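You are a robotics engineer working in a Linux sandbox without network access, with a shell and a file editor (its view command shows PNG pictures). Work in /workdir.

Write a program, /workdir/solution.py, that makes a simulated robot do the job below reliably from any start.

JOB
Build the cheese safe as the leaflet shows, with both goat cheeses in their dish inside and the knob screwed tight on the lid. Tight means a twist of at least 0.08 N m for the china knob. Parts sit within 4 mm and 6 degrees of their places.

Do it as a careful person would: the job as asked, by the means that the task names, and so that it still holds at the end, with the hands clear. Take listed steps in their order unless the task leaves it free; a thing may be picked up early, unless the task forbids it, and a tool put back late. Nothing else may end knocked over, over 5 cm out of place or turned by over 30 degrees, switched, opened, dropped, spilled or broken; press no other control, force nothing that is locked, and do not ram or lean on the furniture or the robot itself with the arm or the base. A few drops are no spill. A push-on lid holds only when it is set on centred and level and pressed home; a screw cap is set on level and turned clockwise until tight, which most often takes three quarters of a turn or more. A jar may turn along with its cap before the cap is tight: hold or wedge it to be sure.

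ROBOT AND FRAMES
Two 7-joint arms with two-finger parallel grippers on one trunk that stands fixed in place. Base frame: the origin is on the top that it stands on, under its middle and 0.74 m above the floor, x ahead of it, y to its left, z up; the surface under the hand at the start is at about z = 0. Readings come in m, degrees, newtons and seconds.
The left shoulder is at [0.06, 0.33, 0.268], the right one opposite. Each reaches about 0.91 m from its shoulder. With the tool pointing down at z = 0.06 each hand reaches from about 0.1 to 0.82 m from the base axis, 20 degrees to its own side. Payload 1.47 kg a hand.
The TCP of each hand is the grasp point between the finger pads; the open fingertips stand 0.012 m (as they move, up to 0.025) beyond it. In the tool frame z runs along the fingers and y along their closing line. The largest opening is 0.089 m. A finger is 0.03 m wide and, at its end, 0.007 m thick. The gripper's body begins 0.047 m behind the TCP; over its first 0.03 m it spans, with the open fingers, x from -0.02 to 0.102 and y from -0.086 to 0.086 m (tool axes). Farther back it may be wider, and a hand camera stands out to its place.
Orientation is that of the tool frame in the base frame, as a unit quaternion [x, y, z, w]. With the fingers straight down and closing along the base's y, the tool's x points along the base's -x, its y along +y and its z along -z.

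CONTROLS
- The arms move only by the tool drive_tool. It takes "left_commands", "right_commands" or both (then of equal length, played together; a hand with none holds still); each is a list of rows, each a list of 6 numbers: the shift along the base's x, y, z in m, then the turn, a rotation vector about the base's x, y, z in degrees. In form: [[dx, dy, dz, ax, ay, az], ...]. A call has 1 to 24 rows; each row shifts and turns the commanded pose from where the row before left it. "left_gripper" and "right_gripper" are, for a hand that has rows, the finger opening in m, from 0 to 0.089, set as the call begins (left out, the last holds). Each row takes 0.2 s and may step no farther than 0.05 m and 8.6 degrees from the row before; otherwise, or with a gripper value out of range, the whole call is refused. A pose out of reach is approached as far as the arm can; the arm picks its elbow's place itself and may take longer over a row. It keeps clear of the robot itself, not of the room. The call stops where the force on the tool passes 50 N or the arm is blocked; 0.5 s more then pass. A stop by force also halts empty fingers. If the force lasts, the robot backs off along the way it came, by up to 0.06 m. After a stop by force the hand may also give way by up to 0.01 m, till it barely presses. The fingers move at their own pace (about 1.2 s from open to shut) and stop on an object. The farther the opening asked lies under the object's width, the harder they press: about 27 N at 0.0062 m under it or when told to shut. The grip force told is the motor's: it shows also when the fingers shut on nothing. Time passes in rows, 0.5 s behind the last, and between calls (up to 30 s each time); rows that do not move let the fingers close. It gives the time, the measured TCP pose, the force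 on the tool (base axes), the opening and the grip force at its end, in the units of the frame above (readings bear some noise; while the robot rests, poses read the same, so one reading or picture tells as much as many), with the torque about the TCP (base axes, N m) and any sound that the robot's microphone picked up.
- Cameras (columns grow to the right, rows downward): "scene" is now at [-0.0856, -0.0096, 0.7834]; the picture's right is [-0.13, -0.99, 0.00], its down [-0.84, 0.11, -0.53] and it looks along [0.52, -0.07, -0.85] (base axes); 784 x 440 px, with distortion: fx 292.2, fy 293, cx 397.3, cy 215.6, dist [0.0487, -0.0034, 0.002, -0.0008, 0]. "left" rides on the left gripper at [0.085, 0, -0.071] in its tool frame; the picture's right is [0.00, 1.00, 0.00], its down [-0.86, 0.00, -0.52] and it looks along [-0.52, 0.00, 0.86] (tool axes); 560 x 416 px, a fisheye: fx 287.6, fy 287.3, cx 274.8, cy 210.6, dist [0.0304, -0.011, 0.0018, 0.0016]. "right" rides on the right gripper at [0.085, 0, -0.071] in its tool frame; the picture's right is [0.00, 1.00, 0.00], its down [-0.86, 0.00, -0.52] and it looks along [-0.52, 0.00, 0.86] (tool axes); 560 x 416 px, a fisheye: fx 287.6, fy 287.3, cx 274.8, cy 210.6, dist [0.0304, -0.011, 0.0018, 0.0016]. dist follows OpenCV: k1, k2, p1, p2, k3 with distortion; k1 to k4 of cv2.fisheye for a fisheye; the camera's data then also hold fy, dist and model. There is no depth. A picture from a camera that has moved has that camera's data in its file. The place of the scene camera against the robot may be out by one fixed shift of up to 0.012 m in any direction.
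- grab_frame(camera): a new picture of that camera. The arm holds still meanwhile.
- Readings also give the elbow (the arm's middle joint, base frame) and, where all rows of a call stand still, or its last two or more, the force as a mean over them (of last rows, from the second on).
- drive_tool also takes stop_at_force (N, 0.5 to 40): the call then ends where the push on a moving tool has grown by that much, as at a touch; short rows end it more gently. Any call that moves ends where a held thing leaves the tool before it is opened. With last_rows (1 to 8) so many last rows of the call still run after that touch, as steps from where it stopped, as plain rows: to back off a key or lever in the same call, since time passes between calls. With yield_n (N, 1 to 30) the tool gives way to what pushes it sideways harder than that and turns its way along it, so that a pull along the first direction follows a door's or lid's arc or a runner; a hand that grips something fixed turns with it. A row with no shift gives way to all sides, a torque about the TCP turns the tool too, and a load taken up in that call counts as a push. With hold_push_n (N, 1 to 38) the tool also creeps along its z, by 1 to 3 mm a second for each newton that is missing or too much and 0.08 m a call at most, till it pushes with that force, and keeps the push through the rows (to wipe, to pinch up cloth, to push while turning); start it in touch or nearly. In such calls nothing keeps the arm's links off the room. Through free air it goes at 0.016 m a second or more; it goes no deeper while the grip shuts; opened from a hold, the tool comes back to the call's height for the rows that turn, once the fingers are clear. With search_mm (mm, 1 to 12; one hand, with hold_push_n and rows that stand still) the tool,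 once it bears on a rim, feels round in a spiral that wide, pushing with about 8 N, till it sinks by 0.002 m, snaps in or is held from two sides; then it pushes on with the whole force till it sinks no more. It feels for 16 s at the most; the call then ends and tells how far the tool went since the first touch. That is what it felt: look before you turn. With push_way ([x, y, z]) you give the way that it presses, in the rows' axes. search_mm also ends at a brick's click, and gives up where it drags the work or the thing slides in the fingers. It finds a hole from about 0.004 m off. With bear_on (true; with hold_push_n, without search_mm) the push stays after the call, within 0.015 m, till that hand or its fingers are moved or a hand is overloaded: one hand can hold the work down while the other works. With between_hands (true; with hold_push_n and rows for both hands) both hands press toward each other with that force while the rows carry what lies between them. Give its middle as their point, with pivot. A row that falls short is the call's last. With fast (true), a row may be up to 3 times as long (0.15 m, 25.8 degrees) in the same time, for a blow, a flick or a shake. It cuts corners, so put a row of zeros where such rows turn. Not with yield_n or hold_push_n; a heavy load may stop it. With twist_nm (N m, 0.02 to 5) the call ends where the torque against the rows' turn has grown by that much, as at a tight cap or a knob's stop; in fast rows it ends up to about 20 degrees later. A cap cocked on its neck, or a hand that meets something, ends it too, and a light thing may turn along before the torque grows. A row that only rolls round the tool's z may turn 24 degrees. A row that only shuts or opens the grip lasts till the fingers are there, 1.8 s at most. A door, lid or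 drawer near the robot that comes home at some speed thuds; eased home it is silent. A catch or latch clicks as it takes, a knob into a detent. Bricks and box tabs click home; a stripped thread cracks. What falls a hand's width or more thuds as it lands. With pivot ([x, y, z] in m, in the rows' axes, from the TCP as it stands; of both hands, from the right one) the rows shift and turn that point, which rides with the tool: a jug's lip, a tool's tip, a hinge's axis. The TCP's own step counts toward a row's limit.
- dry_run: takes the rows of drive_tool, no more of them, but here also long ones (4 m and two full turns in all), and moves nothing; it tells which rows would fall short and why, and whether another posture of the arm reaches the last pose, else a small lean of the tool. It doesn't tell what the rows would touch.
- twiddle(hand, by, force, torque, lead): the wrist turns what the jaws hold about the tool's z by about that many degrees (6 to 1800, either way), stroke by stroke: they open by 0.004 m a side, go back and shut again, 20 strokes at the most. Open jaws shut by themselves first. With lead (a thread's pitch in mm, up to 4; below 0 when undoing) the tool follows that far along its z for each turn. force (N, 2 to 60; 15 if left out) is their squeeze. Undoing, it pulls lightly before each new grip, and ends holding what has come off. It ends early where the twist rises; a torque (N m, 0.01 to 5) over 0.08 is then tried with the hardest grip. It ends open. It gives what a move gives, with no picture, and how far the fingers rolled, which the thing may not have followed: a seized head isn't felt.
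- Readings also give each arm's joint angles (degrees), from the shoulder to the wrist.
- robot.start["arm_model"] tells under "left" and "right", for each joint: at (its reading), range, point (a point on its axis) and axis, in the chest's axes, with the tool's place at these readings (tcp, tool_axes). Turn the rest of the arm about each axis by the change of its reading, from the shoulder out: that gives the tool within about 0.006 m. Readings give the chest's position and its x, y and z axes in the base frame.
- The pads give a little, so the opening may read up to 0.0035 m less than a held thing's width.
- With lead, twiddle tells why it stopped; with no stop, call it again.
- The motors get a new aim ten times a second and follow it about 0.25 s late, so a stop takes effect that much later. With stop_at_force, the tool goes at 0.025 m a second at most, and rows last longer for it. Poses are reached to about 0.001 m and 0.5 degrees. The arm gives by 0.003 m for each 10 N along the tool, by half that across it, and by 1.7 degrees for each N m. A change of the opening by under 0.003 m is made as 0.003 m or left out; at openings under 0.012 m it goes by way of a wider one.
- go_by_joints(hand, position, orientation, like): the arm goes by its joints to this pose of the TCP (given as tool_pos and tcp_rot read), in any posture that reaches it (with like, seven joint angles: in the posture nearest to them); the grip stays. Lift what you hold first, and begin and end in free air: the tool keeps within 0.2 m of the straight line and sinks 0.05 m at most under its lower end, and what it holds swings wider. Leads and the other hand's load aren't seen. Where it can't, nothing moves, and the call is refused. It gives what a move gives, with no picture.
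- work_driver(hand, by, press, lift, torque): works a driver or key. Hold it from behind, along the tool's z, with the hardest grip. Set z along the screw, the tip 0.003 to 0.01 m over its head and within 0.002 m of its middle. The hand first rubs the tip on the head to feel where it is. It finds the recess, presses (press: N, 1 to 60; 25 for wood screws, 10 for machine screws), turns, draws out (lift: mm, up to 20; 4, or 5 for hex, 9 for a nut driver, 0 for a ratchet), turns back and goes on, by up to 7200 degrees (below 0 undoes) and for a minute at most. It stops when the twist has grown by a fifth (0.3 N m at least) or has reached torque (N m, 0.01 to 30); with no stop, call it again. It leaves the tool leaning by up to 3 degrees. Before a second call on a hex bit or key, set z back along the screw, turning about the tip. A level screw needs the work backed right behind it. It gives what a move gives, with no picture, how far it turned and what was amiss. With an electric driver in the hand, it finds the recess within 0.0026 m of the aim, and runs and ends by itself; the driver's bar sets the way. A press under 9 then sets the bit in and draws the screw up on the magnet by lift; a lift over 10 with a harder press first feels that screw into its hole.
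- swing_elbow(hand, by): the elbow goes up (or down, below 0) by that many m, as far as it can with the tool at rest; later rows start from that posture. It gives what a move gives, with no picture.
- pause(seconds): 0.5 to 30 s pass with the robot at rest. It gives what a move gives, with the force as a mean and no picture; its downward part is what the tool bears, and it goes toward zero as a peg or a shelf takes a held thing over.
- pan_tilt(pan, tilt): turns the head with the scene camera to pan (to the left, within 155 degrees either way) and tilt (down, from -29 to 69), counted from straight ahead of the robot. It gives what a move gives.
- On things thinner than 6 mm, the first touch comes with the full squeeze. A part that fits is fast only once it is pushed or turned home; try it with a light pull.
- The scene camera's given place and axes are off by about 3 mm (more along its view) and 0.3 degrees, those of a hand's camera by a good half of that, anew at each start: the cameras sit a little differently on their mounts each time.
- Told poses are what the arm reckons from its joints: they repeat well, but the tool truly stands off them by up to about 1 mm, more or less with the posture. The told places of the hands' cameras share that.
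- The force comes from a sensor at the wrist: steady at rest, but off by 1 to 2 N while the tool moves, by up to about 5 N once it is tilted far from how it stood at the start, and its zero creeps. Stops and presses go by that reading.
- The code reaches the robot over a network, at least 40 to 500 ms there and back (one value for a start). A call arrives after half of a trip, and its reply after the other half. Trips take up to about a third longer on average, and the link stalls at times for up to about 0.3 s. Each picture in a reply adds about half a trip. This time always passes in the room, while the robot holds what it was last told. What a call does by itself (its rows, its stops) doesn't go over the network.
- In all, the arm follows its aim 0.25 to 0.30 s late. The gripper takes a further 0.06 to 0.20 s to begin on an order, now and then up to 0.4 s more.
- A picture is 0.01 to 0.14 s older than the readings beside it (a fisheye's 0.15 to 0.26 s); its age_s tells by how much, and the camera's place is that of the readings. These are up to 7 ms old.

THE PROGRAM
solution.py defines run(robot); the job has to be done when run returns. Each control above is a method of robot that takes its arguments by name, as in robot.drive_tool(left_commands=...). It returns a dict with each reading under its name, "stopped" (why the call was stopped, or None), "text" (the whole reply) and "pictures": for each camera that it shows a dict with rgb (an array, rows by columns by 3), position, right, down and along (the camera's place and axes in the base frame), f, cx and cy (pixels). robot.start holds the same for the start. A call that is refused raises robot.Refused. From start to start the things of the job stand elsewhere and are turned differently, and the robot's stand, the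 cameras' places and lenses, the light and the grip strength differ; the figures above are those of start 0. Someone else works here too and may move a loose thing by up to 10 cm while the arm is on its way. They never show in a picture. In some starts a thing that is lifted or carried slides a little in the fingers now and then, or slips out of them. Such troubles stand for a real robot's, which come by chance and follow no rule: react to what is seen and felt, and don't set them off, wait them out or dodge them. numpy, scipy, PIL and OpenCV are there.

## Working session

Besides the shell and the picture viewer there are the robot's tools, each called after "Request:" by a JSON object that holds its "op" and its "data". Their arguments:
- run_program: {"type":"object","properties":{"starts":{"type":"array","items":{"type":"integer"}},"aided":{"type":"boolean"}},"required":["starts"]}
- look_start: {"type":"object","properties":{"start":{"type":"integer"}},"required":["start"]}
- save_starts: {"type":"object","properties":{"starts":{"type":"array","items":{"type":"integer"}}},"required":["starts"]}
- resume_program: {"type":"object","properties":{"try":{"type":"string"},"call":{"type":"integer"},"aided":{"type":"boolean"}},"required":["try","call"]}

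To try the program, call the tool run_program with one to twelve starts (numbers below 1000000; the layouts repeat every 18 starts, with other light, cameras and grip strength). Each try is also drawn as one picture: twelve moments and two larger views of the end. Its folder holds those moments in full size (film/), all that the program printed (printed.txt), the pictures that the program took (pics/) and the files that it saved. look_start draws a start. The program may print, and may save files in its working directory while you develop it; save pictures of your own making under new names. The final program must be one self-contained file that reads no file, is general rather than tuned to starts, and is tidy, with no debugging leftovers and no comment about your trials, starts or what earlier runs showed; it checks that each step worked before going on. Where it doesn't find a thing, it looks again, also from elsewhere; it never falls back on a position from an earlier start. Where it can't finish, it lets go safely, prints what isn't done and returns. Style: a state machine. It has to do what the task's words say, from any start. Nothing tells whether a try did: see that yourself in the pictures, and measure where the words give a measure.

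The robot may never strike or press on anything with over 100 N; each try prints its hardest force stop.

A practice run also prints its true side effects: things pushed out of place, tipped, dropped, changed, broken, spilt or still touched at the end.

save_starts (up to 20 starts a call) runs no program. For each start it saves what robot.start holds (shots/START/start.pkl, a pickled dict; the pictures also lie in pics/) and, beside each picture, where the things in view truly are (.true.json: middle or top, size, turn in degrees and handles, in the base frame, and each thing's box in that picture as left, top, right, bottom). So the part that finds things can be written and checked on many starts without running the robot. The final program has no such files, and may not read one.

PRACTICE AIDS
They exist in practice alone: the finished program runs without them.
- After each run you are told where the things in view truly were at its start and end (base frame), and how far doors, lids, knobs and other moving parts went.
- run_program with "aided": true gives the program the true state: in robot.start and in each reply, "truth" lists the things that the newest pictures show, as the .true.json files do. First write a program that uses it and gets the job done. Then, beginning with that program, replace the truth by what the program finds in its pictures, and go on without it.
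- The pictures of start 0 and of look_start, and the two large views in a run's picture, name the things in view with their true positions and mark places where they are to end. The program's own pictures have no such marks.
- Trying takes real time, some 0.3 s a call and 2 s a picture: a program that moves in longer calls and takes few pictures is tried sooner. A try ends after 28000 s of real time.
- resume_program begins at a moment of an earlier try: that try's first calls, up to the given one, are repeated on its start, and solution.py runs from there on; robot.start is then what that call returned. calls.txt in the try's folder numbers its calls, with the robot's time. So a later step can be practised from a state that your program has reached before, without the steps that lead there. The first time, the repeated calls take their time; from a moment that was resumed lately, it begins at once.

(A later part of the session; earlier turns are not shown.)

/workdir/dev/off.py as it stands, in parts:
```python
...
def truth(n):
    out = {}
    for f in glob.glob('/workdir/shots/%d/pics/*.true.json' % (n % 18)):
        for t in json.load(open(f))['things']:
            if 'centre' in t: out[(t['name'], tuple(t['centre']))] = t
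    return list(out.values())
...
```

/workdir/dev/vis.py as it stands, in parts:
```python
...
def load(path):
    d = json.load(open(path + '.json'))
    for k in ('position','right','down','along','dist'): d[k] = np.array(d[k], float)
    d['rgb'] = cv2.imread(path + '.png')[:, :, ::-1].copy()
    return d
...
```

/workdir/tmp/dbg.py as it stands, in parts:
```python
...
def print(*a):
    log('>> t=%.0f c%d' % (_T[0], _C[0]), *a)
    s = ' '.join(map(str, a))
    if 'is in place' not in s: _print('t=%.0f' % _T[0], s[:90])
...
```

```bash
cd /workdir; cat dev/src/f_arm.py dev/src/g_plan.py
```

```text
# ---------------------------------------------------------------- an arm

def camera_pose(data):
    axes = np.array([data["right"], data["down"], data["along"]]).T
    return frame(data["position"], Rotation.from_matrix(axes).as_matrix())


class Arm:
    """One arm: where it is told to be (aim), where it is (pose), and what it feels and sees."""

    STILL = np.zeros(6)

    def __init__(self, robot, side):
        self.robot, self.side, self.shoulder = robot, side, SHOULDERS[side]
        self.outward = np.sign(self.shoulder[1])
        self.call(robot.pause, seconds=0.5)
        self.aim, self.parked, self.calibrated, self.beyond = self.pose, False, False, []
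        data = robot.grab_frame(camera=side)["pictures"][side]
        self.told_mount = self.mount = inverse(self.pose) @ camera_pose(data)

    def call(self, control, **arguments):
        try:
            reply = control(**arguments)
        except self.robot.Refused as refusal:
            raise Trouble(f"a move was refused ({refusal})") from refusal
        rotation = Rotation.from_quat(reply[f"{self.side}_tcp_rot"]).as_matrix()
        self.pose = frame(reply[f"{self.side}_tool_pos"], rotation)
        self.lift = reply[f"{self.side}_force"][2]
        self.width, self.squeeze = reply[f"{self.side}_grip_width"], reply[f"{self.side}_grasp_force"]
        return reply

    def look(self):
        data = self.robot.grab_frame(camera=self.side)["pictures"][self.side]
        self.pose = camera_pose(data) @ inverse(self.told_mount)
        return Picture(data, self.pose, self.mount, self.width)

    def drive(self, rows, opening=None, guard=None):
        """Plays rows. With a guard (N) it may end at a touch, and tells whether it did."""
        options = {} if guard is None else {"stop_at_force": guard}
        if opening is not None:
            options[f"{self.side}_gripper"] = float(opening * MM)
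        self.parked = False
        for first in range(0, len(rows), 24):
            batch = np.array(rows[first:first + 24])
            reply = self.call(self.robot.drive_tool, **{f"{self.side}_commands": batch.tolist()}, **options)
            if reply["stopped"]:
                self.aim = self.pose
                if "left the tool" in reply["stopped"]:
                    raise Slipped(reply["stopped"])
                if guard is None:
                    raise Trouble(reply["stopped"])
                return True
            for row in batch:
                self.aim = moved(self.aim, row)
            if not near(self.pose, self.aim, *((2, 1.5) if "out of reach" in reply["text"] else (12, 6))):
                self.beyond.append(self.aim)
                self.aim = self.pose
                raise OutOfReach(f"the {self.side} hand did not get where it was sent")
        return False

    def follow(self, poses, step=30, rest=3, **options):
        """Goes through the poses in steps of so many mm, and comes to rest."""
        rows = []
        for start, end in zip([self.aim, *poses], poses):
            distance, angle = apart(start, end)
            count = int(np.ceil(max(distance / (step * MM), angle / 8.4) - 1e-3))
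            rows += [difference(start, end) / max(count, 1)] * count
        return self.drive(rows + [self.STILL] * rest, **options)

    def steer(self, pose, **options):
        """Goes to a pose in free air and makes up for what it misses it by; tells whether it touched something."""
        for _ in range(3):
            if self.follow([pose], **options):
                return True
            self.aim = moved(self.aim, 0.7 * difference(self.aim, self.pose))
            if near(self.pose, pose, 1, 0.5):
                break
        return False

    def grip(self, opening):
        for _ in range(2):
            with suppress(Slipped):
                return self.drive([self.STILL] * 2, opening)

    def feel(self, distance, limit):
        """Goes down so many mm, one at a time, till the tool is borne up by that force."""
        for _ in range(round(distance)):
            if self.lift > limit:
                break
            self.drive([np.array([0, 0, -MM, 0, 0, 0]), self.STILL])

    def reaches(self, poses):
        rows = [difference(start, end).tolist() for start, end in zip([self.aim, *poses], poses)]
        try:
            return "fall short" not in self.robot.dry_run(**{f"{self.side}_commands": rows})["text"]
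        except self.robot.Refused:
            return False

    def unwind(self, pose):
        """Goes by its joints to a pose in free air, into its plain posture."""
        self.call(self.robot.go_by_joints, hand=self.side, position=pose[:3, 3].tolist(),
                  orientation=Rotation.from_matrix(pose[:3, :3]).as_quat().tolist(),
                  like=[float(-self.outward * self.polar(pose)[1]), 0, 0, 100, 0, 80, 0])
        self.aim = pose

    def prepare(self, pose):
        """Makes sure that it can go on to a pose nearby, if need be in another posture."""
        if not self.reaches([pose]):
            self.unwind(self.aim)
            if not self.reaches([pose]):
                self.beyond.append(pose)
                raise OutOfReach(f"the {self.side} hand cannot reach its goal")

    def twiddle(self, **arguments):
        reply = self.call(self.robot.twiddle, hand=self.side, **arguments)
        self.aim = self.pose
        return reply

    def polar(self, pose):
        """A tool pose as radius and bearing from the shoulder, height, yaw from that bearing, and lean."""
        x, y = pose[:2, 3] - self.shoulder
        bearing = np.degrees(np.arctan2(y, x))
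        lean = unit(np.cross(pose[:3, 2], UP)) * (180 - tilt(pose))
        yaw = heading(turn(*-lean) @ pose @ DOWN)
        return np.r_[np.hypot(x, y), bearing, pose[2, 3], (yaw - bearing) % 360, apply(turn(z=-yaw), lean)[:2]]

    def unpolar(self, radius, bearing, height, yaw=180, *lean):
        return shift(*self.shoulder, height) @ turn(z=bearing) @ shift(radius) @ turn(z=yaw) @ turn(*lean) @ DOWN


# ---------------------------------------------------------------- planning

CLEARANCE = 30 * MM
HOLDERS = [box((300, 0, 0), (2000, 2000, 50))]      # holders and clips stand about this high


@dataclass
class Job:
    """What a hand is to do with one thing."""
    thing: Thing
    pose: np.ndarray        # the thing's pose; of those that look the same, the one that goes with the grip
    way: list               # the tool's poses from where it comes to the thing till it shuts on it
    grip: np.ndarray        # the tool's pose in the thing's frame once it holds it
    opening: float          # how many mm the fingers are open on the way to it and from it
    penalty: float          # how much poorer this hold is than the best
    deed: Enum = None       # the state that does the work, if the thing is not to be gripped
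    leeway: float = 2       # how many mm wider than it is the thing may lie between the pads
    arm: Arm = None
    goal: np.ndarray = None
    place: int = None       # None where the thing is only set down
    depth: float = 0        # how many mm it sinks in at the goal
    rounds: int = 0         # how often it has failed to go in
    origin: np.ndarray = None       # where the thing was taken from, as long as it may be put back there

    def tools(self):
        """The way, following the thing as it was last seen."""
        return [self.thing.pose @ inverse(self.pose) @ tool for tool in self.way]

    def boxes(self):
        """The hand with its load, in the tool's frame."""
        return hand_boxes(self.opening * MM) + placed(inverse(self.grip), self.thing.kind.shape.boxes)


def first_of(plans):
    return next(filter(None, plans), None)


def backed_off(tool, rise):
    """A tool's pose, raised by a way that begins square to the fingers' closing line."""
    way = unit(UP - tool[2, 1] * tool[:3, 1])
    aside = way[:2] * min(rise / max(way[2], 0.2), 45 * MM)
    return shift(*aside, rise) @ tool


def cleared(pose, boxes, obstacles):
    """The pose, raised till the boxes that ride on it are well clear of the obstacles."""
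    while (lack := CLEARANCE - gap(placed(pose, boxes), obstacles)) > 0 and pose[2, 3] < 0.45:
        pose = shift(z=np.clip(lack, 5 * MM, CLEARANCE)) @ pose
    return pose


def route(arm, start, end, boxes, obstacles):
    """Poses that lead up from the start, out from the trunk and round the shoulder, to over the end."""
    keys = [arm.polar(pose) for pose in (start, start, end, end)]
    for key, pose in ((keys[1], start), (keys[2], end)):
        key[:2] = arm.polar(shift(max(pose[0, 3], 0.29), pose[1, 3]) @ DOWN)[:2]
    line = [keys[0]]
    for first, second in zip(keys, keys[1:]):
        radius, bearing, _, yaw, *lean = second - first
        length = np.hypot(radius, np.radians(bearing) * max(first[0], second[0]))
        count = np.ceil(max(length / 0.04, (abs(bearing + yaw) + np.linalg.norm(lean)) / 13) - 1e-3)
        line += list(np.linspace(first, second, int(count) + 1)[1:])
    line = np.array(line)
    heights = [cleared(arm.unpolar(*point), boxes, obstacles + HOLDERS)[2, 3] for point in line]
    heights = maximum_filter1d(heights, 3)
    line[:, 2] = np.minimum(np.maximum.accumulate(heights), np.maximum.accumulate(heights[::-1])[::-1])
    return [arm.unpolar(*point) for point in line]


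def thinned(path):
    return [path[k] for k in np.unique(np.linspace(0, len(path) - 1, 10).round().astype(int))]


def grips(thing, exact=False):
    """The ways of gripping a thing as it is; with exact, only those that serve for putting it in."""
    kind = thing.kind
    # Each hold: penalty, mm off the middle, mm that the fingertips go beyond the pinch, mm of spare opening.
    holds = ((0, 0, kind.reach, 18), (1, 7, 4, 18), (1, -7, 4, 18), (2, 0, kind.reach, 9), (3, 0, 0, 18),
             (3, 7, 0, 18), (3, -7, 0, 18), (4, 0, 1, 8)) + ((6, 0, -3, 8),) * (kind is POST)
    for yaw, pitch, (penalty, aside, reach, spare) in product(range(0, 360, kind.ways), range(-150, 151, 15), holds):
        grip = (shift(z=kind.pinch * MM) @ turn(z=yaw) @ DOWN @ turn(y=pitch)
                @ shift(aside * MM, 0, reach * MM - fingertip(kind.width * MM)))
        for pose in kind.flips(thing.pose):
            if not exact or (max(abs(pitch), abs(aside), tilt(pose) - 5) <= kind.aslant):
                yield Job(thing, pose, [pose @ grip], grip, kind.width + spare, penalty)


def rough_grips(knob):
    """Ways of taking a lying knob from any side. It turns in the fingers, so they only serve to shift it."""
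    for yaw, pitch, reach in product(range(0, 360, 15), range(-60, 61, 15), (8, 3)):
        tool = frame(knob.middle()) @ turn(z=yaw) @ DOWN @ turn(y=pitch) @ shift(z=reach * MM - fingertip(30 * MM))
        yield Job(knob, knob.pose, [tool], inverse(knob.pose) @ tool, 52, 6 - reach / 4, leeway=9)


def strain(arm, tool):
    """How awkward a tool pose is for an arm; infinite if it is plainly out of reach."""
    if tool[2, 2] > -np.cos(np.radians(62)):
        return np.inf
    wrist, other = (np.hypot(*tool[:2, 3] - 0.27 * tool[:2, 2] - arm.shoulder * (1, side)) for side in (1, -1))
    if not 0.19 < wrist < 0.72 or other < 0.175 or any(near(tool, pose, 15, 10) for pose in arm.beyond):
        return np.inf
    yaw = abs(arm.polar(tool)[3] - 180)
    cramp = 50 * max(0.24 - wrist, 0) + 30 * max(wrist - 0.6, 0) + 60 * max(0.23 - other, 0)
    return (180 - tilt(tool)) / 12 + (yaw / 130) ** 2 + 2 * wrist + cramp if yaw <= 168 else np.inf


def has_room(world, job, tools, pose):
    """Whether the hand, open or shut, is free in these poses, with the job's thing in that one."""
    kind, opening = job.thing.kind, job.opening * MM
    others = world.obstacles(job.thing) + TABLE + TRUNK
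    fingers = finger_hulls(opening) + finger_boxes(kind.width * MM)
    return all(gap(placed(tool, fingers), others) > 1.4 * MM
               and gap(placed(tool, body_boxes(opening)), others + placed(pose, kind.shape.boxes)) > 6 * MM
               for tool in tools)


def can_take(world, job):
    return has_room(world, job, job.way + [backed_off(job.way[0], rise) for rise in (0.03, 0.07)], job.pose)


def can_put(world, job):
    """Whether there is room at the goal; a thing that is only set down needs some for itself."""
    room = gap(placed(job.goal, job.thing.kind.shape.boxes), world.obstacles(job.thing) + TRUNK)
    return (job.place is not None or room > 12 * MM) and has_room(world, job, [job.goal @ job.grip], job.goal)


def jobs(world, arms, holds, goals=None):
    """The holds that an arm can take, and bring to one of the goals if there are any; the easiest first."""
    order = counter()
    queue = [(hold.penalty + max(strain(arm, tool) for tool in hold.way), next(order), replace(hold, arm=arm))
             for arm, hold in product(arms, holds)]
    heapify(queue)
    while queue and queue[0][0] < np.inf:
        cost, _, job = heappop(queue)
        if not (can_take if job.goal is None else can_put)(world, job):
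            continue
        if goals is None or job.goal is not None:
            yield job
            continue
        for place, goal in goals:
            if (total := cost + strain(job.arm, goal @ job.grip)) < np.inf:
                onward = replace(job, goal=goal, place=place, depth=0 if place is None else job.thing.kind.depth)
                heappush(queue, (total, next(order), onward))


def landmark(pose):
    """A key that is the same for poses that are all but the same."""
    return tuple(np.round(np.r_[pose[:3, 3] / (2 * MM), pose[:3, :3].ravel() * 20]).astype(int))


def free_spots(world, thing, arms, keep_off):
    """For each arm the roomiest spots on the table near the thing, where it can be gripped anew."""
    others, spots = world.without(thing).obstacles() + TRUNK + keep_off, []
    ample = max(np.abs(thing.kind.shape.hull[:, :2]).max() + 15 * MM, 70 * MM)
    for x, y in product(np.arange(0.14, 0.5, 0.03), np.arange(-0.61, 0.6, 0.03)):
        room = gap([box((x / MM, y / MM, 20), (30, 30, 40))], others)
        if room > 20 * MM and np.linalg.norm(thing.middle()[:2] - (x, y)) > 0.01:
            spots.append((0.05 * apart(shift(x, y), thing.pose)[0] - min(room, ample), x, y))
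    chosen = set()
    for arm in arms:
        own = [(x, y) for _, x, y in sorted(spots) if 0.27 < np.linalg.norm((x, y) - arm.shoulder) < 0.65]
        for spacing in (0.1, 0.2, 0.2):
            chosen.update(own[:1])
            own = [spot for spot in own if np.linalg.norm(np.subtract(spot, own[0])) > spacing]
    return sorted(chosen)


def set_downs(kind, spots, rest):
    """The goals at which a thing rests like this on one of the spots."""
    rest = shift(*-Thing(kind, rest).middle()[:2], -Thing(kind, rest).heights().min()) @ rest
    spins = range(0, 360, kind.ways) if tilt(rest) > 1 else (0,)
    return [(None, shift(x, y) @ turn(z=yaw) @ rest @ turn(z=spin))
            for (x, y), yaw, spin in product(spots, range(0, 360, 30), spins)]


def blockers(world, arms, thing):
    """The loose things that bar the least barred hold on a thing; for a panel without any hold, all round it."""
    room = {other: gap(other.boxes(), thing.boxes()) for other in world.things
            if other is not thing and other.place is None and other.kind not in ON_TABLE}
    close = sorted((other for other in room if room[other] < 0.1), key=room.get)
    bars = [[other for other in close if not can_take(world.without(*set(close) - {other}), job)]
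            for job in islice(jobs(world.without(*close), arms, all_holds(thing)), 60)]
    return min(filter(None, bars), key=len, default=close * (thing.kind in PANELS))
```

```bash
cd /workdir; cat dev/src/gz_fallen.py; cat tmp/drop.py; cat tmp/dbg.py; cat tmp/real.py
```

```text
# ---------------------------------------------------------------- things that have fallen
#
# A thing that lies too cramped to be gripped is dragged into the open, with the fingertips pressed on it.
# A panel that lies flat is too wide for the fingers. Where there is room under an edge, they pinch that edge.
# Else it is dragged to the side of a board or of the base, and is rolled up against that till it stands.

DRAG_STEP, DRAG_TURN = 12 * MM, 7.5


def tows(world, thing):
    """The ways of dragging a thing straight to where it has more room."""
    others = [own for own in world.without(thing).obstacles() + TRUNK
              if corners([own])[:, 2].max() > thing.heights().min() + 4 * MM]
    before, presses = gaps(thing.boxes(), others), []
    for yaw in range(0, 360, 30):
        tool = frame(thing.middle()) @ turn(z=yaw) @ DOWN
        while gap(placed(tool, finger_hulls(0)), thing.boxes()) < 3 * MM:
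            tool = shift(z=MM) @ tool
        presses.append(tool)
    level = thing.pose[:2, np.abs(thing.pose[2, :3]).argmin()]
    for bearing in np.arctan2(level[1], level[0]) + np.radians(range(0, 360, 15)):
        path = [np.eye(4)]
        for length in DRAG_STEP * np.arange(1, 14):
            path.append(shift(length * np.cos(bearing), length * np.sin(bearing)))
            room = gaps(placed(path[-1], thing.boxes()), others)
            if (room < np.minimum(before, 4 * MM) - 5 * MM).any():
                break
            if len(path) > 3 and room.min() > max(before.min(), 0) + 10 * MM:
                penalty = length / 0.1 - min(room.min(), 50 * MM) / (5 * MM)
                for tool in presses:
                    yield Job(thing, thing.pose, [step @ tool for step in path], np.eye(4), 0, penalty, State.DRAG)


def sides(panel):
    """Frames on a panel's four edges, each with z up the panel, and its height and width from there."""
    length = np.ptp(panel.kind.shape.hull[:, 0])
    for k, (height, width) in enumerate(2 * [(0.095, length), (length, 0.095)]):
        yield shift(z=0.0475) @ turn(y=90 * k) @ shift(z=-height / 2), height, width


def pinches(panel):
    """The ways of pinching a leaning panel's upper edge aslant; it comes into line as that edge is raised."""
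    for own, height, width in sides(panel):
        hinge = panel.pose @ own
        hinge = hinge @ turn(z=180 * (hinge[2, 1] < 0))
        lean = np.degrees(np.arctan2(hinge[2, 1], hinge[2, 2]))
        if abs(hinge[2, 0]) > 0.45 or lean > 95:
            continue
        spots = np.linspace(-1, 1, 5) * (width / 2 - 15 * MM)
        for final, depth, along, yaw in product(np.unique(np.minimum(lean, (30, 45, 55))), (14, 9, 6), spots, (0, 180)):
            slant, raised = np.radians(lean - final), hinge @ turn(x=final - lean)
            span = (6 + depth * np.sin(slant)) / np.cos(slant)
            tool = shift(z=fingertip(0) - depth * MM) @ turn(z=yaw) @ DOWN
            way = [hinge @ shift(along, -3 * MM, height) @ turn(x=final - lean) @ shift(y=span / 2 * MM) @ tool,
                   raised @ shift(along, 0, height) @ tool]
            penalty = (15 - depth) / 3 + abs(along) / 0.02 + 6 * slant ** 2
            for pose in panel.kind.flips(panel.pose) if slant < 0.9 else ():
                yield Job(panel, pose, way, inverse(raised @ inverse(hinge) @ pose) @ way[1], span + 8, penalty)


def all_holds(thing):
    return [*grips(thing), *(pinches(thing) if thing.kind in PANELS else ())]


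def upper_side(panel):
    return panel.pose[:3, 1] * np.copysign(1, panel.pose[2, 1])


def footprint(panel):
    """The frame on the table under a panel's middle, with x along its length once it lies flat."""
    normal = upper_side(panel)
    levelled = turn(*unit(np.cross(normal, UP)) * np.degrees(np.arccos(min(normal[2], 1)))) @ panel.pose
    return shift(*panel.middle()[:2]) @ turn(z=heading(levelled))


def berths(world, panel):
    """The spots where a panel can lie against a wall: its footprint, and its hinge (y off the wall) and height."""
    for thing, k in product(world.all(BOARD) + world.all(BASE), range(4)):
        half = thing.kind.shape.hull.max(0)
        wall = shift(*thing.pose[:2, 3]) @ turn(z=heading(thing.pose) + 90 * k) @ shift(y=half[1 - k % 2])
        for x in apply(inverse(wall), panel.middle())[0] + np.arange(-1, 1, 0.02):
            for quarter, (_, height, _) in enumerate(islice(sides(panel), 2)):
                if abs(x) < half[k % 2] - 30 * MM:
                    yield wall @ shift(x, height / 2 + 5 * MM) @ turn(z=90 * quarter), wall @ shift(x), height


def roll(height, angle):
    """Where a fingertip is from a panel's hinge, out and up, as it rolls the panel up by this angle."""
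    cos, sin = np.cos(np.radians(angle)), np.sin(np.radians(angle))
    return np.array([height * cos + 5.3 * MM * sin, height * sin])


def erections(world, arms, panel, hinge, height):
    """The ways of rolling a panel up that lies at a berth, if a hand can then take it."""
    own = next(own for own, tall, _ in sides(panel) if np.isclose(tall, height))
    standing = Thing(panel.kind, hinge @ shift(y=4 * MM) @ inverse(own))
    behind = apply(inverse(hinge), corners(panel.boxes()))[:, 1].max() + 7 * MM
    spots = [roll(behind, 0)] + [roll(height, angle) for angle in (30, 60, 90)]
    ways = [[hinge @ shift(0, out + 5 * MM, up + 2.5 * MM + fingertip(0)) @ turn(z=yaw) @ DOWN for out, up in spots]
            for yaw in (0, 180)]
    holds = [Job(panel, panel.pose, way, np.eye(4), 0, 0, State.ERECT) for way in ways]
    return holds if any(jobs(world, arms, holds)) and any(jobs(world.without(panel), arms, grips(standing))) else []


def slides(world, panel, ends):
    """Paths of footprints that lead a panel over the table to one of the ends, the shortest first.

    It keeps off all things, save that it may slide off those that it lies on.
    """
    start, others = footprint(panel), world.without(panel).obstacles() + TRUNK
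    length = np.ptp(panel.kind.shape.hull[:, 0]) / MM
    outline = [box((0, 0, 0), (length, 95, 2000)), box((0, 0, 565), (100, 100, 1000))]

    def pose_at(x, y, turns):
        return shift(x * DRAG_STEP, y * DRAG_STEP) @ start @ turn(z=turns * DRAG_TURN)

    def cell_of(x, y, turns):
        return round(x), round(y), round(turns) % round(180 / DRAG_TURN)

    gates = {}
    for end in ends:
        gate = difference(start, shift(*end[1][:3, 1] * DRAG_STEP) @ end[0])
        gates.setdefault(cell_of(*gate[:2] / DRAG_STEP, gate[5] / DRAG_TURN), end)
    order, done, rooms = counter(), set(), {}
    queue = [(0, next(order), [(0, 0, 0)], -np.inf)]
    while queue:
        cost, _, path, need = heappop(queue)
        cell, pose = cell_of(*path[-1]), pose_at(*path[-1])
        if cell in done or not (0.05 < pose[0, 3] < 0.6 and abs(pose[1, 3]) < 0.7):
            continue
        if cell not in rooms:
            rooms[cell] = gaps(placed(pose, outline), others)
        if (rooms[cell] < need).any():
            continue
        done.add(cell)
        if cell in gates:
            yield [pose_at(*point) for point in path], gates[cell]
        need = np.minimum(np.maximum(need, rooms[cell] - 2 * MM), 2 * MM)
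        for step in product((-1, 0, 1), repeat=3):
            point = tuple(np.add(path[-1], step))
            if any(step[:2]) and cell_of(*point) not in done:
                heappush(queue, (cost + np.hypot(*step[:2]) + 0.4 * abs(step[2]), next(order), path + [point], need))


def drags(panel, path):
    """The ways of dragging a panel along a path or a part of it; fingers that are wide apart turn it best."""
    normal = upper_side(panel)
    downhill = np.degrees(np.arctan2(normal[1], normal[0])) - heading(path[0])
    presses = [(76, 0, 0, 0)] + [(20, x, y, 4 + np.hypot(x, y) / 25) for x, y in product((-25, 0, 25), repeat=2)]
    for (opening, x, y, penalty), yaw in product(presses, range(0, 360, 30)):
        across = np.radians(yaw - downhill)
        if abs(np.sin(across)) * opening * np.hypot(*normal[:2]) < 5:
            spot = apply(path[0], np.array([x, y, 0]) * MM)
            level = (normal @ (panel.middle() - spot) + 3 * MM + 17 * MM * np.hypot(*normal[:2])) / normal[2]
            tool = shift(x * MM, y * MM, level + 3 * MM + fingertip(opening * MM)) @ turn(z=yaw) @ DOWN
            for stop in range(len(path), min(len(path) - 1, 3), -4):
                way = [pose @ tool for pose in path[:stop]]
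                yield Job(panel, panel.pose, way, np.eye(4), opening, penalty + len(path) - stop, State.DRAG)


def rescues(world, arms, panel):
    """Sets of holds for a panel that no hand can grip: to roll it up where it lies, or to drag it to a berth."""
    if panel.middle()[2] > 50 * MM or upper_side(panel)[2] < 0.6:
        return
    here, others, ends = footprint(panel), world.without(panel), []
    for spot, hinge, height in berths(world, panel):
        lying = Thing(panel.kind, spot @ shift(0, 0.0475, 3 * MM) @ LYING)
        if gap(lying.boxes(), others.obstacles() + TRUNK) > 2 * MM:
            ends.append((spot, hinge, height, lying))
            along, off, _ = apply(inverse(hinge), panel.middle()) - (0, height / 2, 0)
            if (panel.heights().max() < 10 * MM and abs(along) < 15 * MM and abs(off) < 25 * MM
                    and apart(BOARD.likeness(spot, here), here)[1] < 18):
                yield erections(world, arms, panel, hinge, height)
    paths = (path + [BOARD.likeness(spot, path[-1])]
             for path, (spot, hinge, height, lying) in slides(world, panel, ends)
             if erections(others, arms, lying, hinge, height))
    for path in islice(paths, 6):
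        yield list(drags(panel, path))



# ---- practice harness: lets parts go on the way, to try the recovery
def _harness(b, robot):
    rng = np.random.default_rng(int(abs(sum(robot.start['left_joint angles'])) * 10)); _CAP[0] = _HCAP
    plan = _HPLAN(rng); skipped = set(); w = b.world; b.MOST_TROUBLES = 40; b.MOST_JOBS = 70
    log('PLAN', [(k.name, v) for k, v in plan.items()])
    carry, survey, count, tow, plan_for = b.carry, b.survey, {}, [], b.plan_for
    def towing(things, goals):
        odd = [t for t in things if t.kind in tow and tilt(t.pose) > 8]
        job = b.plan([h for t in odd for h in tows(b.world, t)]) if odd else None
        if job: tow.clear(); print('FORCED TOW', job.thing.kind.name, len(job.way))
        return job or plan_for(things, goals)
    b.plan_for = towing
    def dropping():
        j, a = b.job, b.job.arm; k = j.thing.kind
        if j.place is not None:
            count[k] = count.get(k, -1) + 1
            if count[k] in plan.get(k, ()):
                path = route(a, a.aim, b.tool_at(j.depth + 25), j.boxes(), w.obstacles(j.thing)); rows = []
                for s, e in zip([a.aim, *path], path):
                    d, t = apart(s, e); c = int(np.ceil(max(d / .025, t / 8.4) - 1e-3)); rows += [difference(s, e) / max(c, 1)] * c
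                n = int(len(rows) * rng.random() ** 1.3)
                if n: a.drive(rows[:n])
                print('DROP', k.name, n, 'of', len(rows), (a.pose[:3, 3] * 1000).round())
                with suppress(Slipped): a.drive((rows[n:n + 3] + [a.STILL] * 3), k.width + 20)
                tow[:] = [k] * (k in (DISH, CHEESE, POST))
                raise Trouble('practice drop')
        return carry()
    def surveying():
        if b.idle_surveys >= 2 and w.open_places() and PLACES[w.open_places()[0]].kind in (*PANELS, CHEESE):
            k = PLACES[w.open_places()[0]].kind; skipped.update(w.open_places(k)); print('SKIP', k.name); b.idle_surveys = 0; return State.CHOOSE
        if b.idle_surveys >= 2: return State.FINISH
        return survey()
    f = World.open_places
    World.open_places = lambda self, *kinds: [p for p in f(self, *kinds) if p not in skipped]
    b.carry, b.survey = dropping, surveying
_HOOKS.append(_harness)
_HCAP = 3400
def _HPLAN(rng):
    plan = {(LONG_PANEL, SHORT_PANEL)[rng.integers(2)]: (int(rng.integers(2)),), (LID, KNOB)[rng.integers(2)]: (0,)}
    k = (DISH, CHEESE, CHEESE, POST)[rng.integers(4)]; plan[k] = (int(rng.integers(k.count)),)
    return plan

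# ---- development logging
import functools
np.set_printoptions(suppress=True, linewidth=200, precision=1)
_HOOKS = []; _T = [0]; _N = [0]; _C = [0]; _B = [None]
_F = open('log.txt', 'w')
_print = print
def log(*a): _print(*a, file=_F, flush=True)
def print(*a):
    log('>> t=%.0f c%d' % (_T[0], _C[0]), *a)
    s = ' '.join(map(str, a))
    if 'is in place' not in s: _print('t=%.0f' % _T[0], s[:90])
def _wrap(cls, name, after):
    f = getattr(cls, name)
    @functools.wraps(f)
    def g(self, *a, **k):
        r = f(self, *a, **k); after(self, r, *a, **k); return r
    setattr(cls, name, g)
def _mm(d): return np.r_[d[:3] * 1000, d[3:]]
_S = np.array([1000, 1, 1000, 1, 1, 1])
def _call(self, r, control, **k):
    _T[0] = r['time']; self.force = np.array(r[self.side + '_force']); self.joints = r[self.side + '_joint angles']
    snd = [l[:200] for l in r['text'].split('\n') if 'heard' in l or 'out of reach' in l]
    if r['stopped'] or snd: log('   !', r['time'], (r['stopped'] or '')[:75], snd, self.pose[:3, 3] * 1000)
    if 'lead' in k: log('   twiddle', [l for l in r['text'].split('\n') if not l.startswith(('left_', 'right_', 'chest', 'head'))], self.pose[:3, 3] * 1000)
_wrap(Arm, 'call', _call)
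import pickle
_STATES = {}
def _look(self, r):
    _N[0] += 1; b = _B[0]
    if b: _STATES[_N[0]] = (self.side, self.mount, self.width, [(t.kind.name, t.pose, t.place) for t in b.world.things], b.job and (b.job.thing.kind.name, b.job.thing.pose, b.job.grip, b.job.goal))
_wrap(Arm, 'look', _look)
def _grip(self, r, opening):
    if self.squeeze > 0.5 or opening < 50 and opening not in (24, 38, 48): log('   grip %.1f -> w %.1f F %.1f' % (opening, self.width * 1000, self.squeeze))
_wrap(Arm, 'grip', _grip)
def _follow(self, r, poses, *a, **k):
    j = _B[0] and _B[0].job
    if j and j.deed and k.get('guard'): log('   follow', r, self.pose[:3, 3] * 1000, 'F', self.force)
_wrap(Arm, 'follow', _follow)
_measure = measure; _M = []
def measure(*a, **k):
    _M.append(_measure(*a, **k)); del _M[:-6]; return _M[-1]
def _see(self, thing, picture, least, _f=Builder.see):
    before = thing.pose; _M.clear(); r = _f(self, thing, picture, least); p = thing.pose
    log('   see %s #%d' % (thing.kind.name, _N[0]), *['%.2f' % (-1 if m[1] is None else m[1]) for m in _M], _mm(difference(before, p)), 'tilt %.1f' % tilt(p))
    return r
Builder.see = _see
def _load(self, picture, _f=Builder.see_load):
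    g = self.job.grip; _f(self, picture); j = self.job
    log('   load #%d %.2f' % (_N[0], agreement(j.thing.kind.shape, j.thing.pose, [picture.in_hand()], picture.pads, [UP]) or -1), _mm(difference(inverse(g), inverse(j.grip))), 'w %.1f F %.1f' % (j.arm.width * 1000, j.arm.squeeze))
Builder.see_load = _load
def _feel(self, r, distance, limit):
    b = _B[0]; j = b.job
    if j.deed: return log('   feel', self.pose[:3, 3] * 1000, 'F', self.force, 'lim %.1f' % limit)
    d = _mm(difference(np.eye(4), inverse(j.goal) @ self.pose @ inverse(j.grip)))
    log('   feel r%d' % j.rounds, 'touch' if self.lift > limit else 'free', d, 'tool', self.pose[:3, :2].T @ j.goal[:3, :3] @ d[:3], 'F', self.force, 'lim %.1f' % limit, 't', _T[0])
_wrap(Arm, 'feel', _feel)
def _choose(self, r):
    j = self.job
    if r is State.APPROACH:
        log('JOB t=%.0f c%d' % (_T[0], _C[0]), j.arm.side, j.thing.kind.name, j.thing.middle() * 1000, 'tilt %.0f' % tilt(j.thing.pose), j.deed or '', 'way %d open %d pen %.1f' % (len(j.way), j.opening, j.penalty), 'pick', j.arm.polar(j.way[0]) * _S,
            *(('end', j.way[-1][:3, 3] * 1000) if j.goal is None else ('-> place', j.place, j.goal[:3, 3] * 1000, 'tilt %.0f' % tilt(j.goal), 'put', j.arm.polar(j.goal @ j.grip) * _S)))
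_wrap(Builder, 'choose', _choose)
def _survey(self, r):
    log('SURVEY t=%.0f c%d #%d' % (_T[0], _C[0], _N[0]), '; '.join('%s %s t%d s%d' % (t.kind.name[:5], (t.middle() * 1000).round().astype(int), tilt(t.pose), 100 * getattr(t, 'score', 0)) for t in self.world.things if t.place is None), 'placed', sorted(t.place for t in self.world.things if t.place is not None), [k.name for k in self.world.missing()])
    import pickle; pickle.dump(({a.side: a.mount for a in self.arms}, [(t.kind.name, t.pose, t.place) for t in self.world.things], self.world.leaflet, self.world.far_side, [t.holders for t in self.world.things]), open('world%d.pkl' % _N[0], 'wb'))
_wrap(Builder, 'survey', _survey)
def _home(self, picture, _f=Builder.see_knob_home):
    try: _f(self, picture)
    finally:
        w = self.world; log('   knob sunk %.1f' % ((self.job.goal[2, 3] - self.job.thing.pose[2, 3]) * 1000), 'lid vs base', _mm(difference(LID.likeness(w.all(BASE)[0].pose @ PLACES[11].pose, w.at(11).pose), w.at(11).pose)))
Builder.see_knob_home = _home
def _stages(world, job, _f=stages):
    r = _f(world, job)
    if len(r) == 3: log('   stages', _mm(difference(np.eye(4), r[0].lean)), _mm(difference(np.eye(4), r[1].lean)))
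    return r
stages = _stages
def _reaches(self, r, poses):
    if not r: log('   unreachable', self.side, len(poses), self.polar(poses[-1]) * _S, _LAST[0][22:120])
_wrap(Arm, 'reaches', _reaches)
def _cal(self, r, arm, pictures): log('CAL', arm.side, arm.calibrated, _mm(difference(arm.told_mount, arm.mount)), difference(arm.told_mount, arm.mount)[3:].round(2).tolist())
_wrap(Builder, 'calibrate', _cal)
def _unwind(self, r, pose):
    if pose[2, 3] < 0.349 or pose[2, 3] > 0.351: log('   unwind', self.side, self.polar(pose) * _S)
_wrap(Arm, 'unwind', _unwind)
_settle = settle
def settle(w, t, p): t.score = _settle(w, t, p); return t.score
_LAST = ['']; _CAP = [3600]; _TRUTH = {}
class _Robot:
    def __init__(self, robot): self._r = robot; self.Refused = robot.Refused; self.start = robot.start
    def __getattr__(self, name):
        def f(**k):
            _C[0] += 1
            if _T[0] > _CAP[0]: raise SystemExit
            try: r = getattr(self._r, name)(**k)
            except self.Refused as e: _LAST[0] = 'refused %s' % e; raise
            _LAST[0] = r['text']
            if name == 'grab_frame' and r.get('truth'): _TRUTH[_N[0] + 1] = r['truth']
            return r
        return f
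def run(robot):
    _B[0] = Builder(_Robot(robot))
    try:
        for hook in _HOOKS: hook(_B[0], robot)
    except SystemExit: return
    try: _B[0].run()
    except SystemExit: print('TIME CAP')
    finally: pickle.dump(_STATES, open('states.pkl', 'wb')); pickle.dump(_TRUTH, open('truth.pkl', 'wb'))
# planner on real scenes: real.py run:look ...
import sys; args=sys.argv[1:]
src=open('dev/offplan.py').read(); exec(src[:src.index('for n in list(range(18))')])
K={k.name:k for k in KINDS}
def real_world(d,n=None):
    import re
    n=n or max(int(re.findall(r'world(\d+)',f)[0]) for f in glob.glob(d+'/world*.pkl'))
    W=pickle.load(open(d+'/world%d.pkl'%n,'rb')); w=World(); w.things=[Thing(K[a],p,pl,h) for (a,p,pl),h in zip(W[1],W[4])]; w.leaflet,w.far_side=W[2:4]; w.ends=[box((300,y/MM+o,-5),(2000,200,10)) for y,o in zip(sorted(b.pose[1,3] for b in w.all(BOARD)),(-390,390))]; return w
def play(w,done,most=9,verbose=False):
    b=Builder.__new__(Builder); b.arms=[OffArm('right'),OffArm('left')]; b.world=w; b.tight=False; b.jobs_begun=b.troubles=0; out=[]
    while not done() and len(out)<most:
        try: b.choose()
        except Trouble as e: out.append('FAIL'); break
        j=b.job; th=j.thing; lean=180-tilt(j.way[0]); w.note_holder(th)
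        if j.deed is State.DRAG and j.opening==0:
            th.pose=j.way[-1]@inverse(j.way[0])@th.pose
            if th.kind is DISH or th.kind is LID: th.pose=shift(*th.middle()[:2])@turn(z=heading(th.pose))
            if th.kind is POST: th.pose=shift(*th.middle()[:2],.01)@turn(z=np.degrees(np.arctan2(th.pose[1,2],th.pose[0,2])))@turn(y=90)@shift(z=-.0575)
            if gap(th.boxes(),w.boxes(th))<0: th.pose=shift(z=.01)@th.pose
            out.append('dragtow%d p%.1f'%(len(j.way),j.penalty))
        elif j.deed is State.DRAG:
            th.pose=j.way[-1]@inverse(j.way[0])@footprint(th)@shift(0,.0475,.003)@LYING; out.append('drag%d%s'%(len(j.way),'p%d'%j.penalty))
        elif j.deed is State.ERECT:
            h=(j.way[-1]-j.way[0])[2,3]; own=next(o for o,tall,_ in sides(th) if abs(tall-h)<.001); th.pose=frame((*j.way[-1][:2,3],0),(j.way[-1]@DOWN)[:3,:3])@inverse(own); out.append('erect%d'%(h*1000))
        else:
            th.pose=j.goal
            if th.kind is KNOB and 60<tilt(th.pose)<120: th.pose=lying_knob(th)
            w.assign(th)
            out.append(th.kind.name[:2]+j.arm.side[0].upper()+('pinch' if len(j.way)>1 else '')+'%d/%d'%(round(lean),round(180-tilt(j.goal@j.grip)))+('*t%d'%round(tilt(j.goal))+(str((th.middle()[:2]*1000).round().astype(int)) if verbose else '') if j.place is None else ''))
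    return out
def lying_knob(th):
    R=turn(z=np.degrees(np.arctan2(th.pose[1,2],th.pose[0,2])))@turn(y=74); t=Thing(KNOB,R)
    return shift(*(th.middle()-t.middle())[:2],-t.heights().min())@R
if __name__=='__main__':
  for a in args:
    r,_,n=a.partition(':'); d=glob.glob('runs/'+r)[0]; w=real_world(d,int(n or 0)); first=w.open_places()[0]; k=PLACES[first].kind; t0=time.time()
    print(a,' '.join(play(w,lambda:not w.open_places(k),verbose=True)),'%.0fs'%(time.time()-t0),flush=True)
```

```bash
cd /workdir; ls runs/043_start108 | head -20; grep -n "" runs/043_start108/log.txt | grep -i -n "knob\|RECOVER\|practice" | head -40; cat tmp/l7.py
```

```text
calls.txt
film
film.png
log.txt
pics
printed.txt
solution.py
states.pkl
truth.pkl
world120.pkl
world158.pkl
world18.pkl
world191.pkl
world207.pkl
world220.pkl
world41.pkl
1:1:PLAN [('short panel', (1,)), ('knob', (0,)), ('cheese', (0,))]
4:4:SURVEY t=169 c91 #18 board [389 149   5] t0 s68; board [ 380 -397    5] t0 s42; base [ 351 -125   13] t0 s49; lid [ 458 -394   36] t0 s68; dish [ 315 -327   18] t0 s52; long  [405 205  58] t0 s57; long  [504 205  58] t0 s49; short [349  75  57] t0 s48; short [454  75  57] t0 s46; post [275 119  68] t0 s60; post [275 240  68] t0 s55; post [275 180  67] t0 s55; post [275  60  67] t0 s54; chees [ 267 -519   27] t0 s65; chees [ 327 -451   27] t0 s56; knob [ 227 -325   26] t0 s54 placed [] []
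26:26:>> t=314 c151 CARRY: practice drop
27:27:SURVEY t=407 c209 #41 board [390 149   5] t0 s68; board [ 380 -397    5] t0 s42; base [ 351 -125   13] t0 s49; lid [ 458 -394   36] t0 s68; long  [405 205  57] t0 s57; long  [504 205  57] t0 s49; short [350  75  57] t0 s48; short [454  75  57] t0 s46; post [275 119  68] t0 s60; post [275 239  68] t0 s55; post [275 180  67] t0 s55; post [275  59  67] t0 s54; chees [ 327 -451   27] t0 s56; knob [ 227 -325   26] t0 s54; chees [ 282 -520   27] t0 s63 placed [0] []
180:180:>> t=1318 c691 CARRY: practice drop
182:182:SURVEY t=1416 c750 #120 board [389 149   5] t0 s68; board [ 380 -396    5] t0 s42; base [ 351 -124   13] t0 s49; lid [ 459 -393   36] t0 s68; knob [ 227 -325   26] t0 s54; short [451  85  77] t0 s44 placed [0, 1, 2, 3, 4, 5, 6, 7, 8, 9] []
226:226:JOB t=1612 c858 right knob [ 226.9 -324.8   25.5] tilt 0  way 1 open 48 pen 0.0 pick [171.3   1.7  48.1 178.3   0.  -15. ] -> place None [ 170. -160.    0.] tilt 0 put [206.8  57.2  38.1 182.8   0.  -15. ]
227:227:   see knob #136 0.62 0.62 [-0.1  0.  -0.1  0.   0.   0. ] tilt 0.0
228:228:   see knob #137 0.53 0.53 [-0.8 -0.5 -0.2 -0.  -0.  -0. ] tilt 0.0
229:229:   see knob #138 0.60 0.60 [-0.9  0.4  0.   0.  -0.  -0. ] tilt 0.0
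235:235:   see knob #142 0.83 0.83 [-0.1  0.6 -0.1  0.  -0.  -0. ] tilt 0.0
236:236:>> t=1673 c889 The knob is set down.
237:237:JOB t=1673 c891 right knob [ 169.9 -159.4   15.4] tilt 0  way 1 open 48 pen 0.0 pick [202.9  57.2  38.6 182.8   0.    0. ] -> place 12 [ 348.9 -125.2  136.8] tilt 0 put [354.1  35.3 175.5 167.4   0.    0. ]
238:238:   see knob #143 0.70 0.70 [-0.  -0.  -0.1 -0.   0.  -0. ] tilt 0.0
239:239:   see knob #144 0.83 0.83 [-0.  -0.4 -0.1  0.  -0.  -0. ] tilt 0.0
240:240:   see knob #145 0.54 0.54 [-0.2 -0.5 -0.1  0.  -0.   0. ] tilt 0.0
243:243:>> t=1704 c905 DROP knob 4 of 15 [ 212. -153.   98.]
244:244:>> t=1706 c906 CARRY: practice drop
246:246:SURVEY t=1806 c965 #158 board [389 149   5] t0 s68; board [ 380 -397    5] t0 s42; base [ 351 -124   13] t0 s49; knob [ 175 -193   16] t180 s52 placed [0, 1, 2, 3, 4, 5, 6, 7, 8, 9, 10, 11] []
247:247:JOB t=1858 c974 right knob [ 175.1 -193.4   15.5] tilt 180  way 1 open 48 pen 3.0 pick [188.2  52.3  30.4 217.7  -0.  -30. ] -> place None [ 177.8 -596.6   15. ] tilt 90 put [291.8 -66.3  27.3 126.3   0.   60. ]
248:248:   see knob #159 0.79 0.79 [-0. -0. -0. -0. -0.  0.] tilt 180.0
249:249:   see knob #160 0.58 0.58 [ 0.1 -0.7  0.   0.   0.  -0. ] tilt 180.0
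250:250:   see knob #161 0.31 0.31 [-0.  -0.8  0.2 -0.  -0.   0. ] tilt 180.0
256:256:   see knob #165 0.24 0.53 [ 2.   4.5 -0.   0.  -0.  -0.5] tilt 90.0
257:257:>> t=1933 c1006 The knob is set down.
283:283:JOB t=1933 c1058 right knob [ 171.9 -605.4   15. ] tilt 90  way 1 open 48 pen 3.0 pick [305.2 -69.8  39.8 129.3   0.  -30. ] -> place None [ 320. -610.    0.] tilt 0 put [364.3 -44.5  28.3 134.5   0.   60. ]
284:284:   see knob #166 0.78 0.78 [-0.   0.   0.   0.1 -0.   0. ] tilt 76.8
285:285:   see knob #167 0.80 0.80 [ 0.2  0.2 -0.2 -0.3  0.1  0.2] tilt 76.5
286:286:   see knob #168 0.63 0.65 [ 0.2  0.1  0.4 -1.   0.6  0.4] tilt 75.3
292:292:   see knob #172 0.74 0.74 [-0.4  1.6 -0.1 -0.  -0.   0. ] tilt 0.0
293:293:>> t=2032 c1092 The knob is set down.
294:294:JOB t=2032 c1094 right knob [ 319.6 -608.4   15.4] tilt 0  way 1 open 48 pen 0.0 pick [380.7 -47.   38.6 167.    0.    0. ] -> place 12 [ 348.9 -125.2  136.8] tilt 0 put [354.1  35.3 175.5 167.4   0.    0. ]
295:295:   see knob #173 0.66 0.66 [-0.   0.  -0.1  0.   0.   0. ] tilt 0.0
296:296:   see knob #174 0.57 0.57 [ 0.2  0.4 -0.2  0.   0.  -0. ] tilt 0.0
297:297:   see knob #175 0.54 0.54 [-0.2  0.5 -0.1  0.  -0.  -0. ] tilt 0.0
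311:311:   knob sunk 7.0 lid vs base [ 5.9 -1.5 -1.   0.  -0.   4.4]
312:312:>> t=2410 c1146 RELEASE: the knob is not screwed home
316:316:JOB t=2546 c1216 right knob [ 356.5 -126.   145.2] tilt 0  way 1 open 48 pen 0.0 pick [359.9  34.5 168.3 172.8   0.    0. ] -> place 12 [ 356.5 -126.   129.7] tilt 0 put [359.9  34.5 168.3 172.8   0.    0. ]
317:317:   see knob #192 0.21 0.84 [-2.4  2.6 -0.1 -0.   0.  -0. ] tilt 0.0
318:318:   see knob #193 0.64 0.64 [-0.  -0.1 -0.1 -0.  -0.  -0. ] tilt 0.0
import pickle,sys
for d in sys.argv[2:]:
    T=pickle.load(open('runs/%s/truth.pkl'%d,'rb')); last=None; print(d)
    for k,v in sorted(T.items()):
        for t in v:
            if t['name']==sys.argv[1] and 'centre' in t:
                c=(t['centre'],t['yaw'],t['tilt'])
                if last is None or max(abs(a-b) for a,b in zip(c[0],last[0]))>.0015: print('  look',k,c); last=c
```

```bash
cd /workdir; sed -n 236,246p runs/043_start108/log.txt; sed -n 900,915p runs/043_start108/calls.txt | cut -c1-700; python3 - <<'E'
import pickle
T=pickle.load(open('runs/043_start108/truth.pkl','rb'))
for k in (144,145,146,147,148):
    print(k,[(t['name'],t.get('centre'),t.get('yaw'),t.get('tilt')) for t in T.get(k,[]) if 'centre' in t and t['name'].split()[-1] in ('base','knob','lid')])
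E
sed -n 1,174p dev/src/b_shapes.py | grep -n "hand_boxes\|def body_boxes\|def finger" 
```

```text
>> t=1673 c889 The knob is set down.
JOB t=1673 c891 right knob [ 169.9 -159.4   15.4] tilt 0  way 1 open 48 pen 0.0 pick [202.9  57.2  38.6 182.8   0.    0. ] -> place 12 [ 348.9 -125.2  136.8] tilt 0 put [354.1  35.3 175.5 167.4   0.    0. ]
   see knob #143 0.70 0.70 [-0.  -0.  -0.1 -0.   0.  -0. ] tilt 0.0
   see knob #144 0.83 0.83 [-0.  -0.4 -0.1  0.  -0.  -0. ] tilt 0.0
   see knob #145 0.54 0.54 [-0.2 -0.5 -0.1  0.  -0.   0. ] tilt 0.0
   grip 24.0 -> w 29.6 F 16.0
   load #146 0.62 [-1.6 -0.1  2.5  0.   0.1  0. ] w 29.6 F 17.2
>> t=1704 c905 DROP knob 4 of 15 [ 212. -153.   98.]
>> t=1706 c906 CARRY: practice drop
   grip 49.7 -> w 49.7 F 0.0
SURVEY t=1806 c965 #158 board [389 149   5] t0 s68; board [ 380 -397    5] t0 s42; base [ 351 -124   13] t0 s49; knob [ 175 -193   16] t180 s52 placed [0, 1, 2, 3, 4, 5, 6, 7, 8, 9, 10, 11] []
900 1693.7 s grab_frame
901 1695.5 s drive_tool
902 1698.1 s drive_tool
903 1700.9 s drive_tool
904 1701.4 s grab_frame
905 1703.7 s drive_tool
906 1705.8 s drive_tool
907 1707.2 s drive_tool
908 1707.8 s dry_run
909 1711.6 s drive_tool
910 1712.1 s dry_run
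911 1717.3 s drive_tool
912 1718.9 s drive_tool
913 1719.4 s grab_frame
914 1720.2 s dry_run
915 1722.6 s drive_tool
144 [('cheese safe base', [0.351, -0.125, 0.013], -97.0, 0), ('cheese safe lid', [0.35, -0.124, 0.128], -97.0, 0), ('china knob', [0.171, -0.158, 0.016], 126.0, 0)]
145 [('cheese safe base', [0.351, -0.125, 0.013], -97.0, 0), ('cheese safe lid', [0.35, -0.124, 0.128], -97.0, 0), ('china knob', [0.171, -0.158, 0.016], 126.0, 0)]
146 [('cheese safe base', [0.351, -0.125, 0.013], -97.0, 0), ('cheese safe lid', [0.35, -0.124, 0.128], -97.0, 0), ('china knob', [0.169, -0.159, 0.071], 125.0, 0)]
147 [('cheese safe base', [0.366, -0.127, 0.013], -93.0, 0), ('cheese safe lid', [0.37, -0.126, 0.128], -93.0, 0), ('china knob', [0.176, -0.193, 0.016], 172.0, 180)]
148 [('cheese safe base', [0.366, -0.127, 0.013], -93.0, 0), ('cheese safe lid', [0.37, -0.126, 0.128], -93.0, 0), ('china knob', [0.176, -0.193, 0.016], 172.0, 180)]
125:def fingers_shape():
132:def fingertip(opening):
137:def finger_boxes(opening):
146:def finger_hulls(opening):
153:def body_boxes(opening):
159:def hand_boxes(opening):
```

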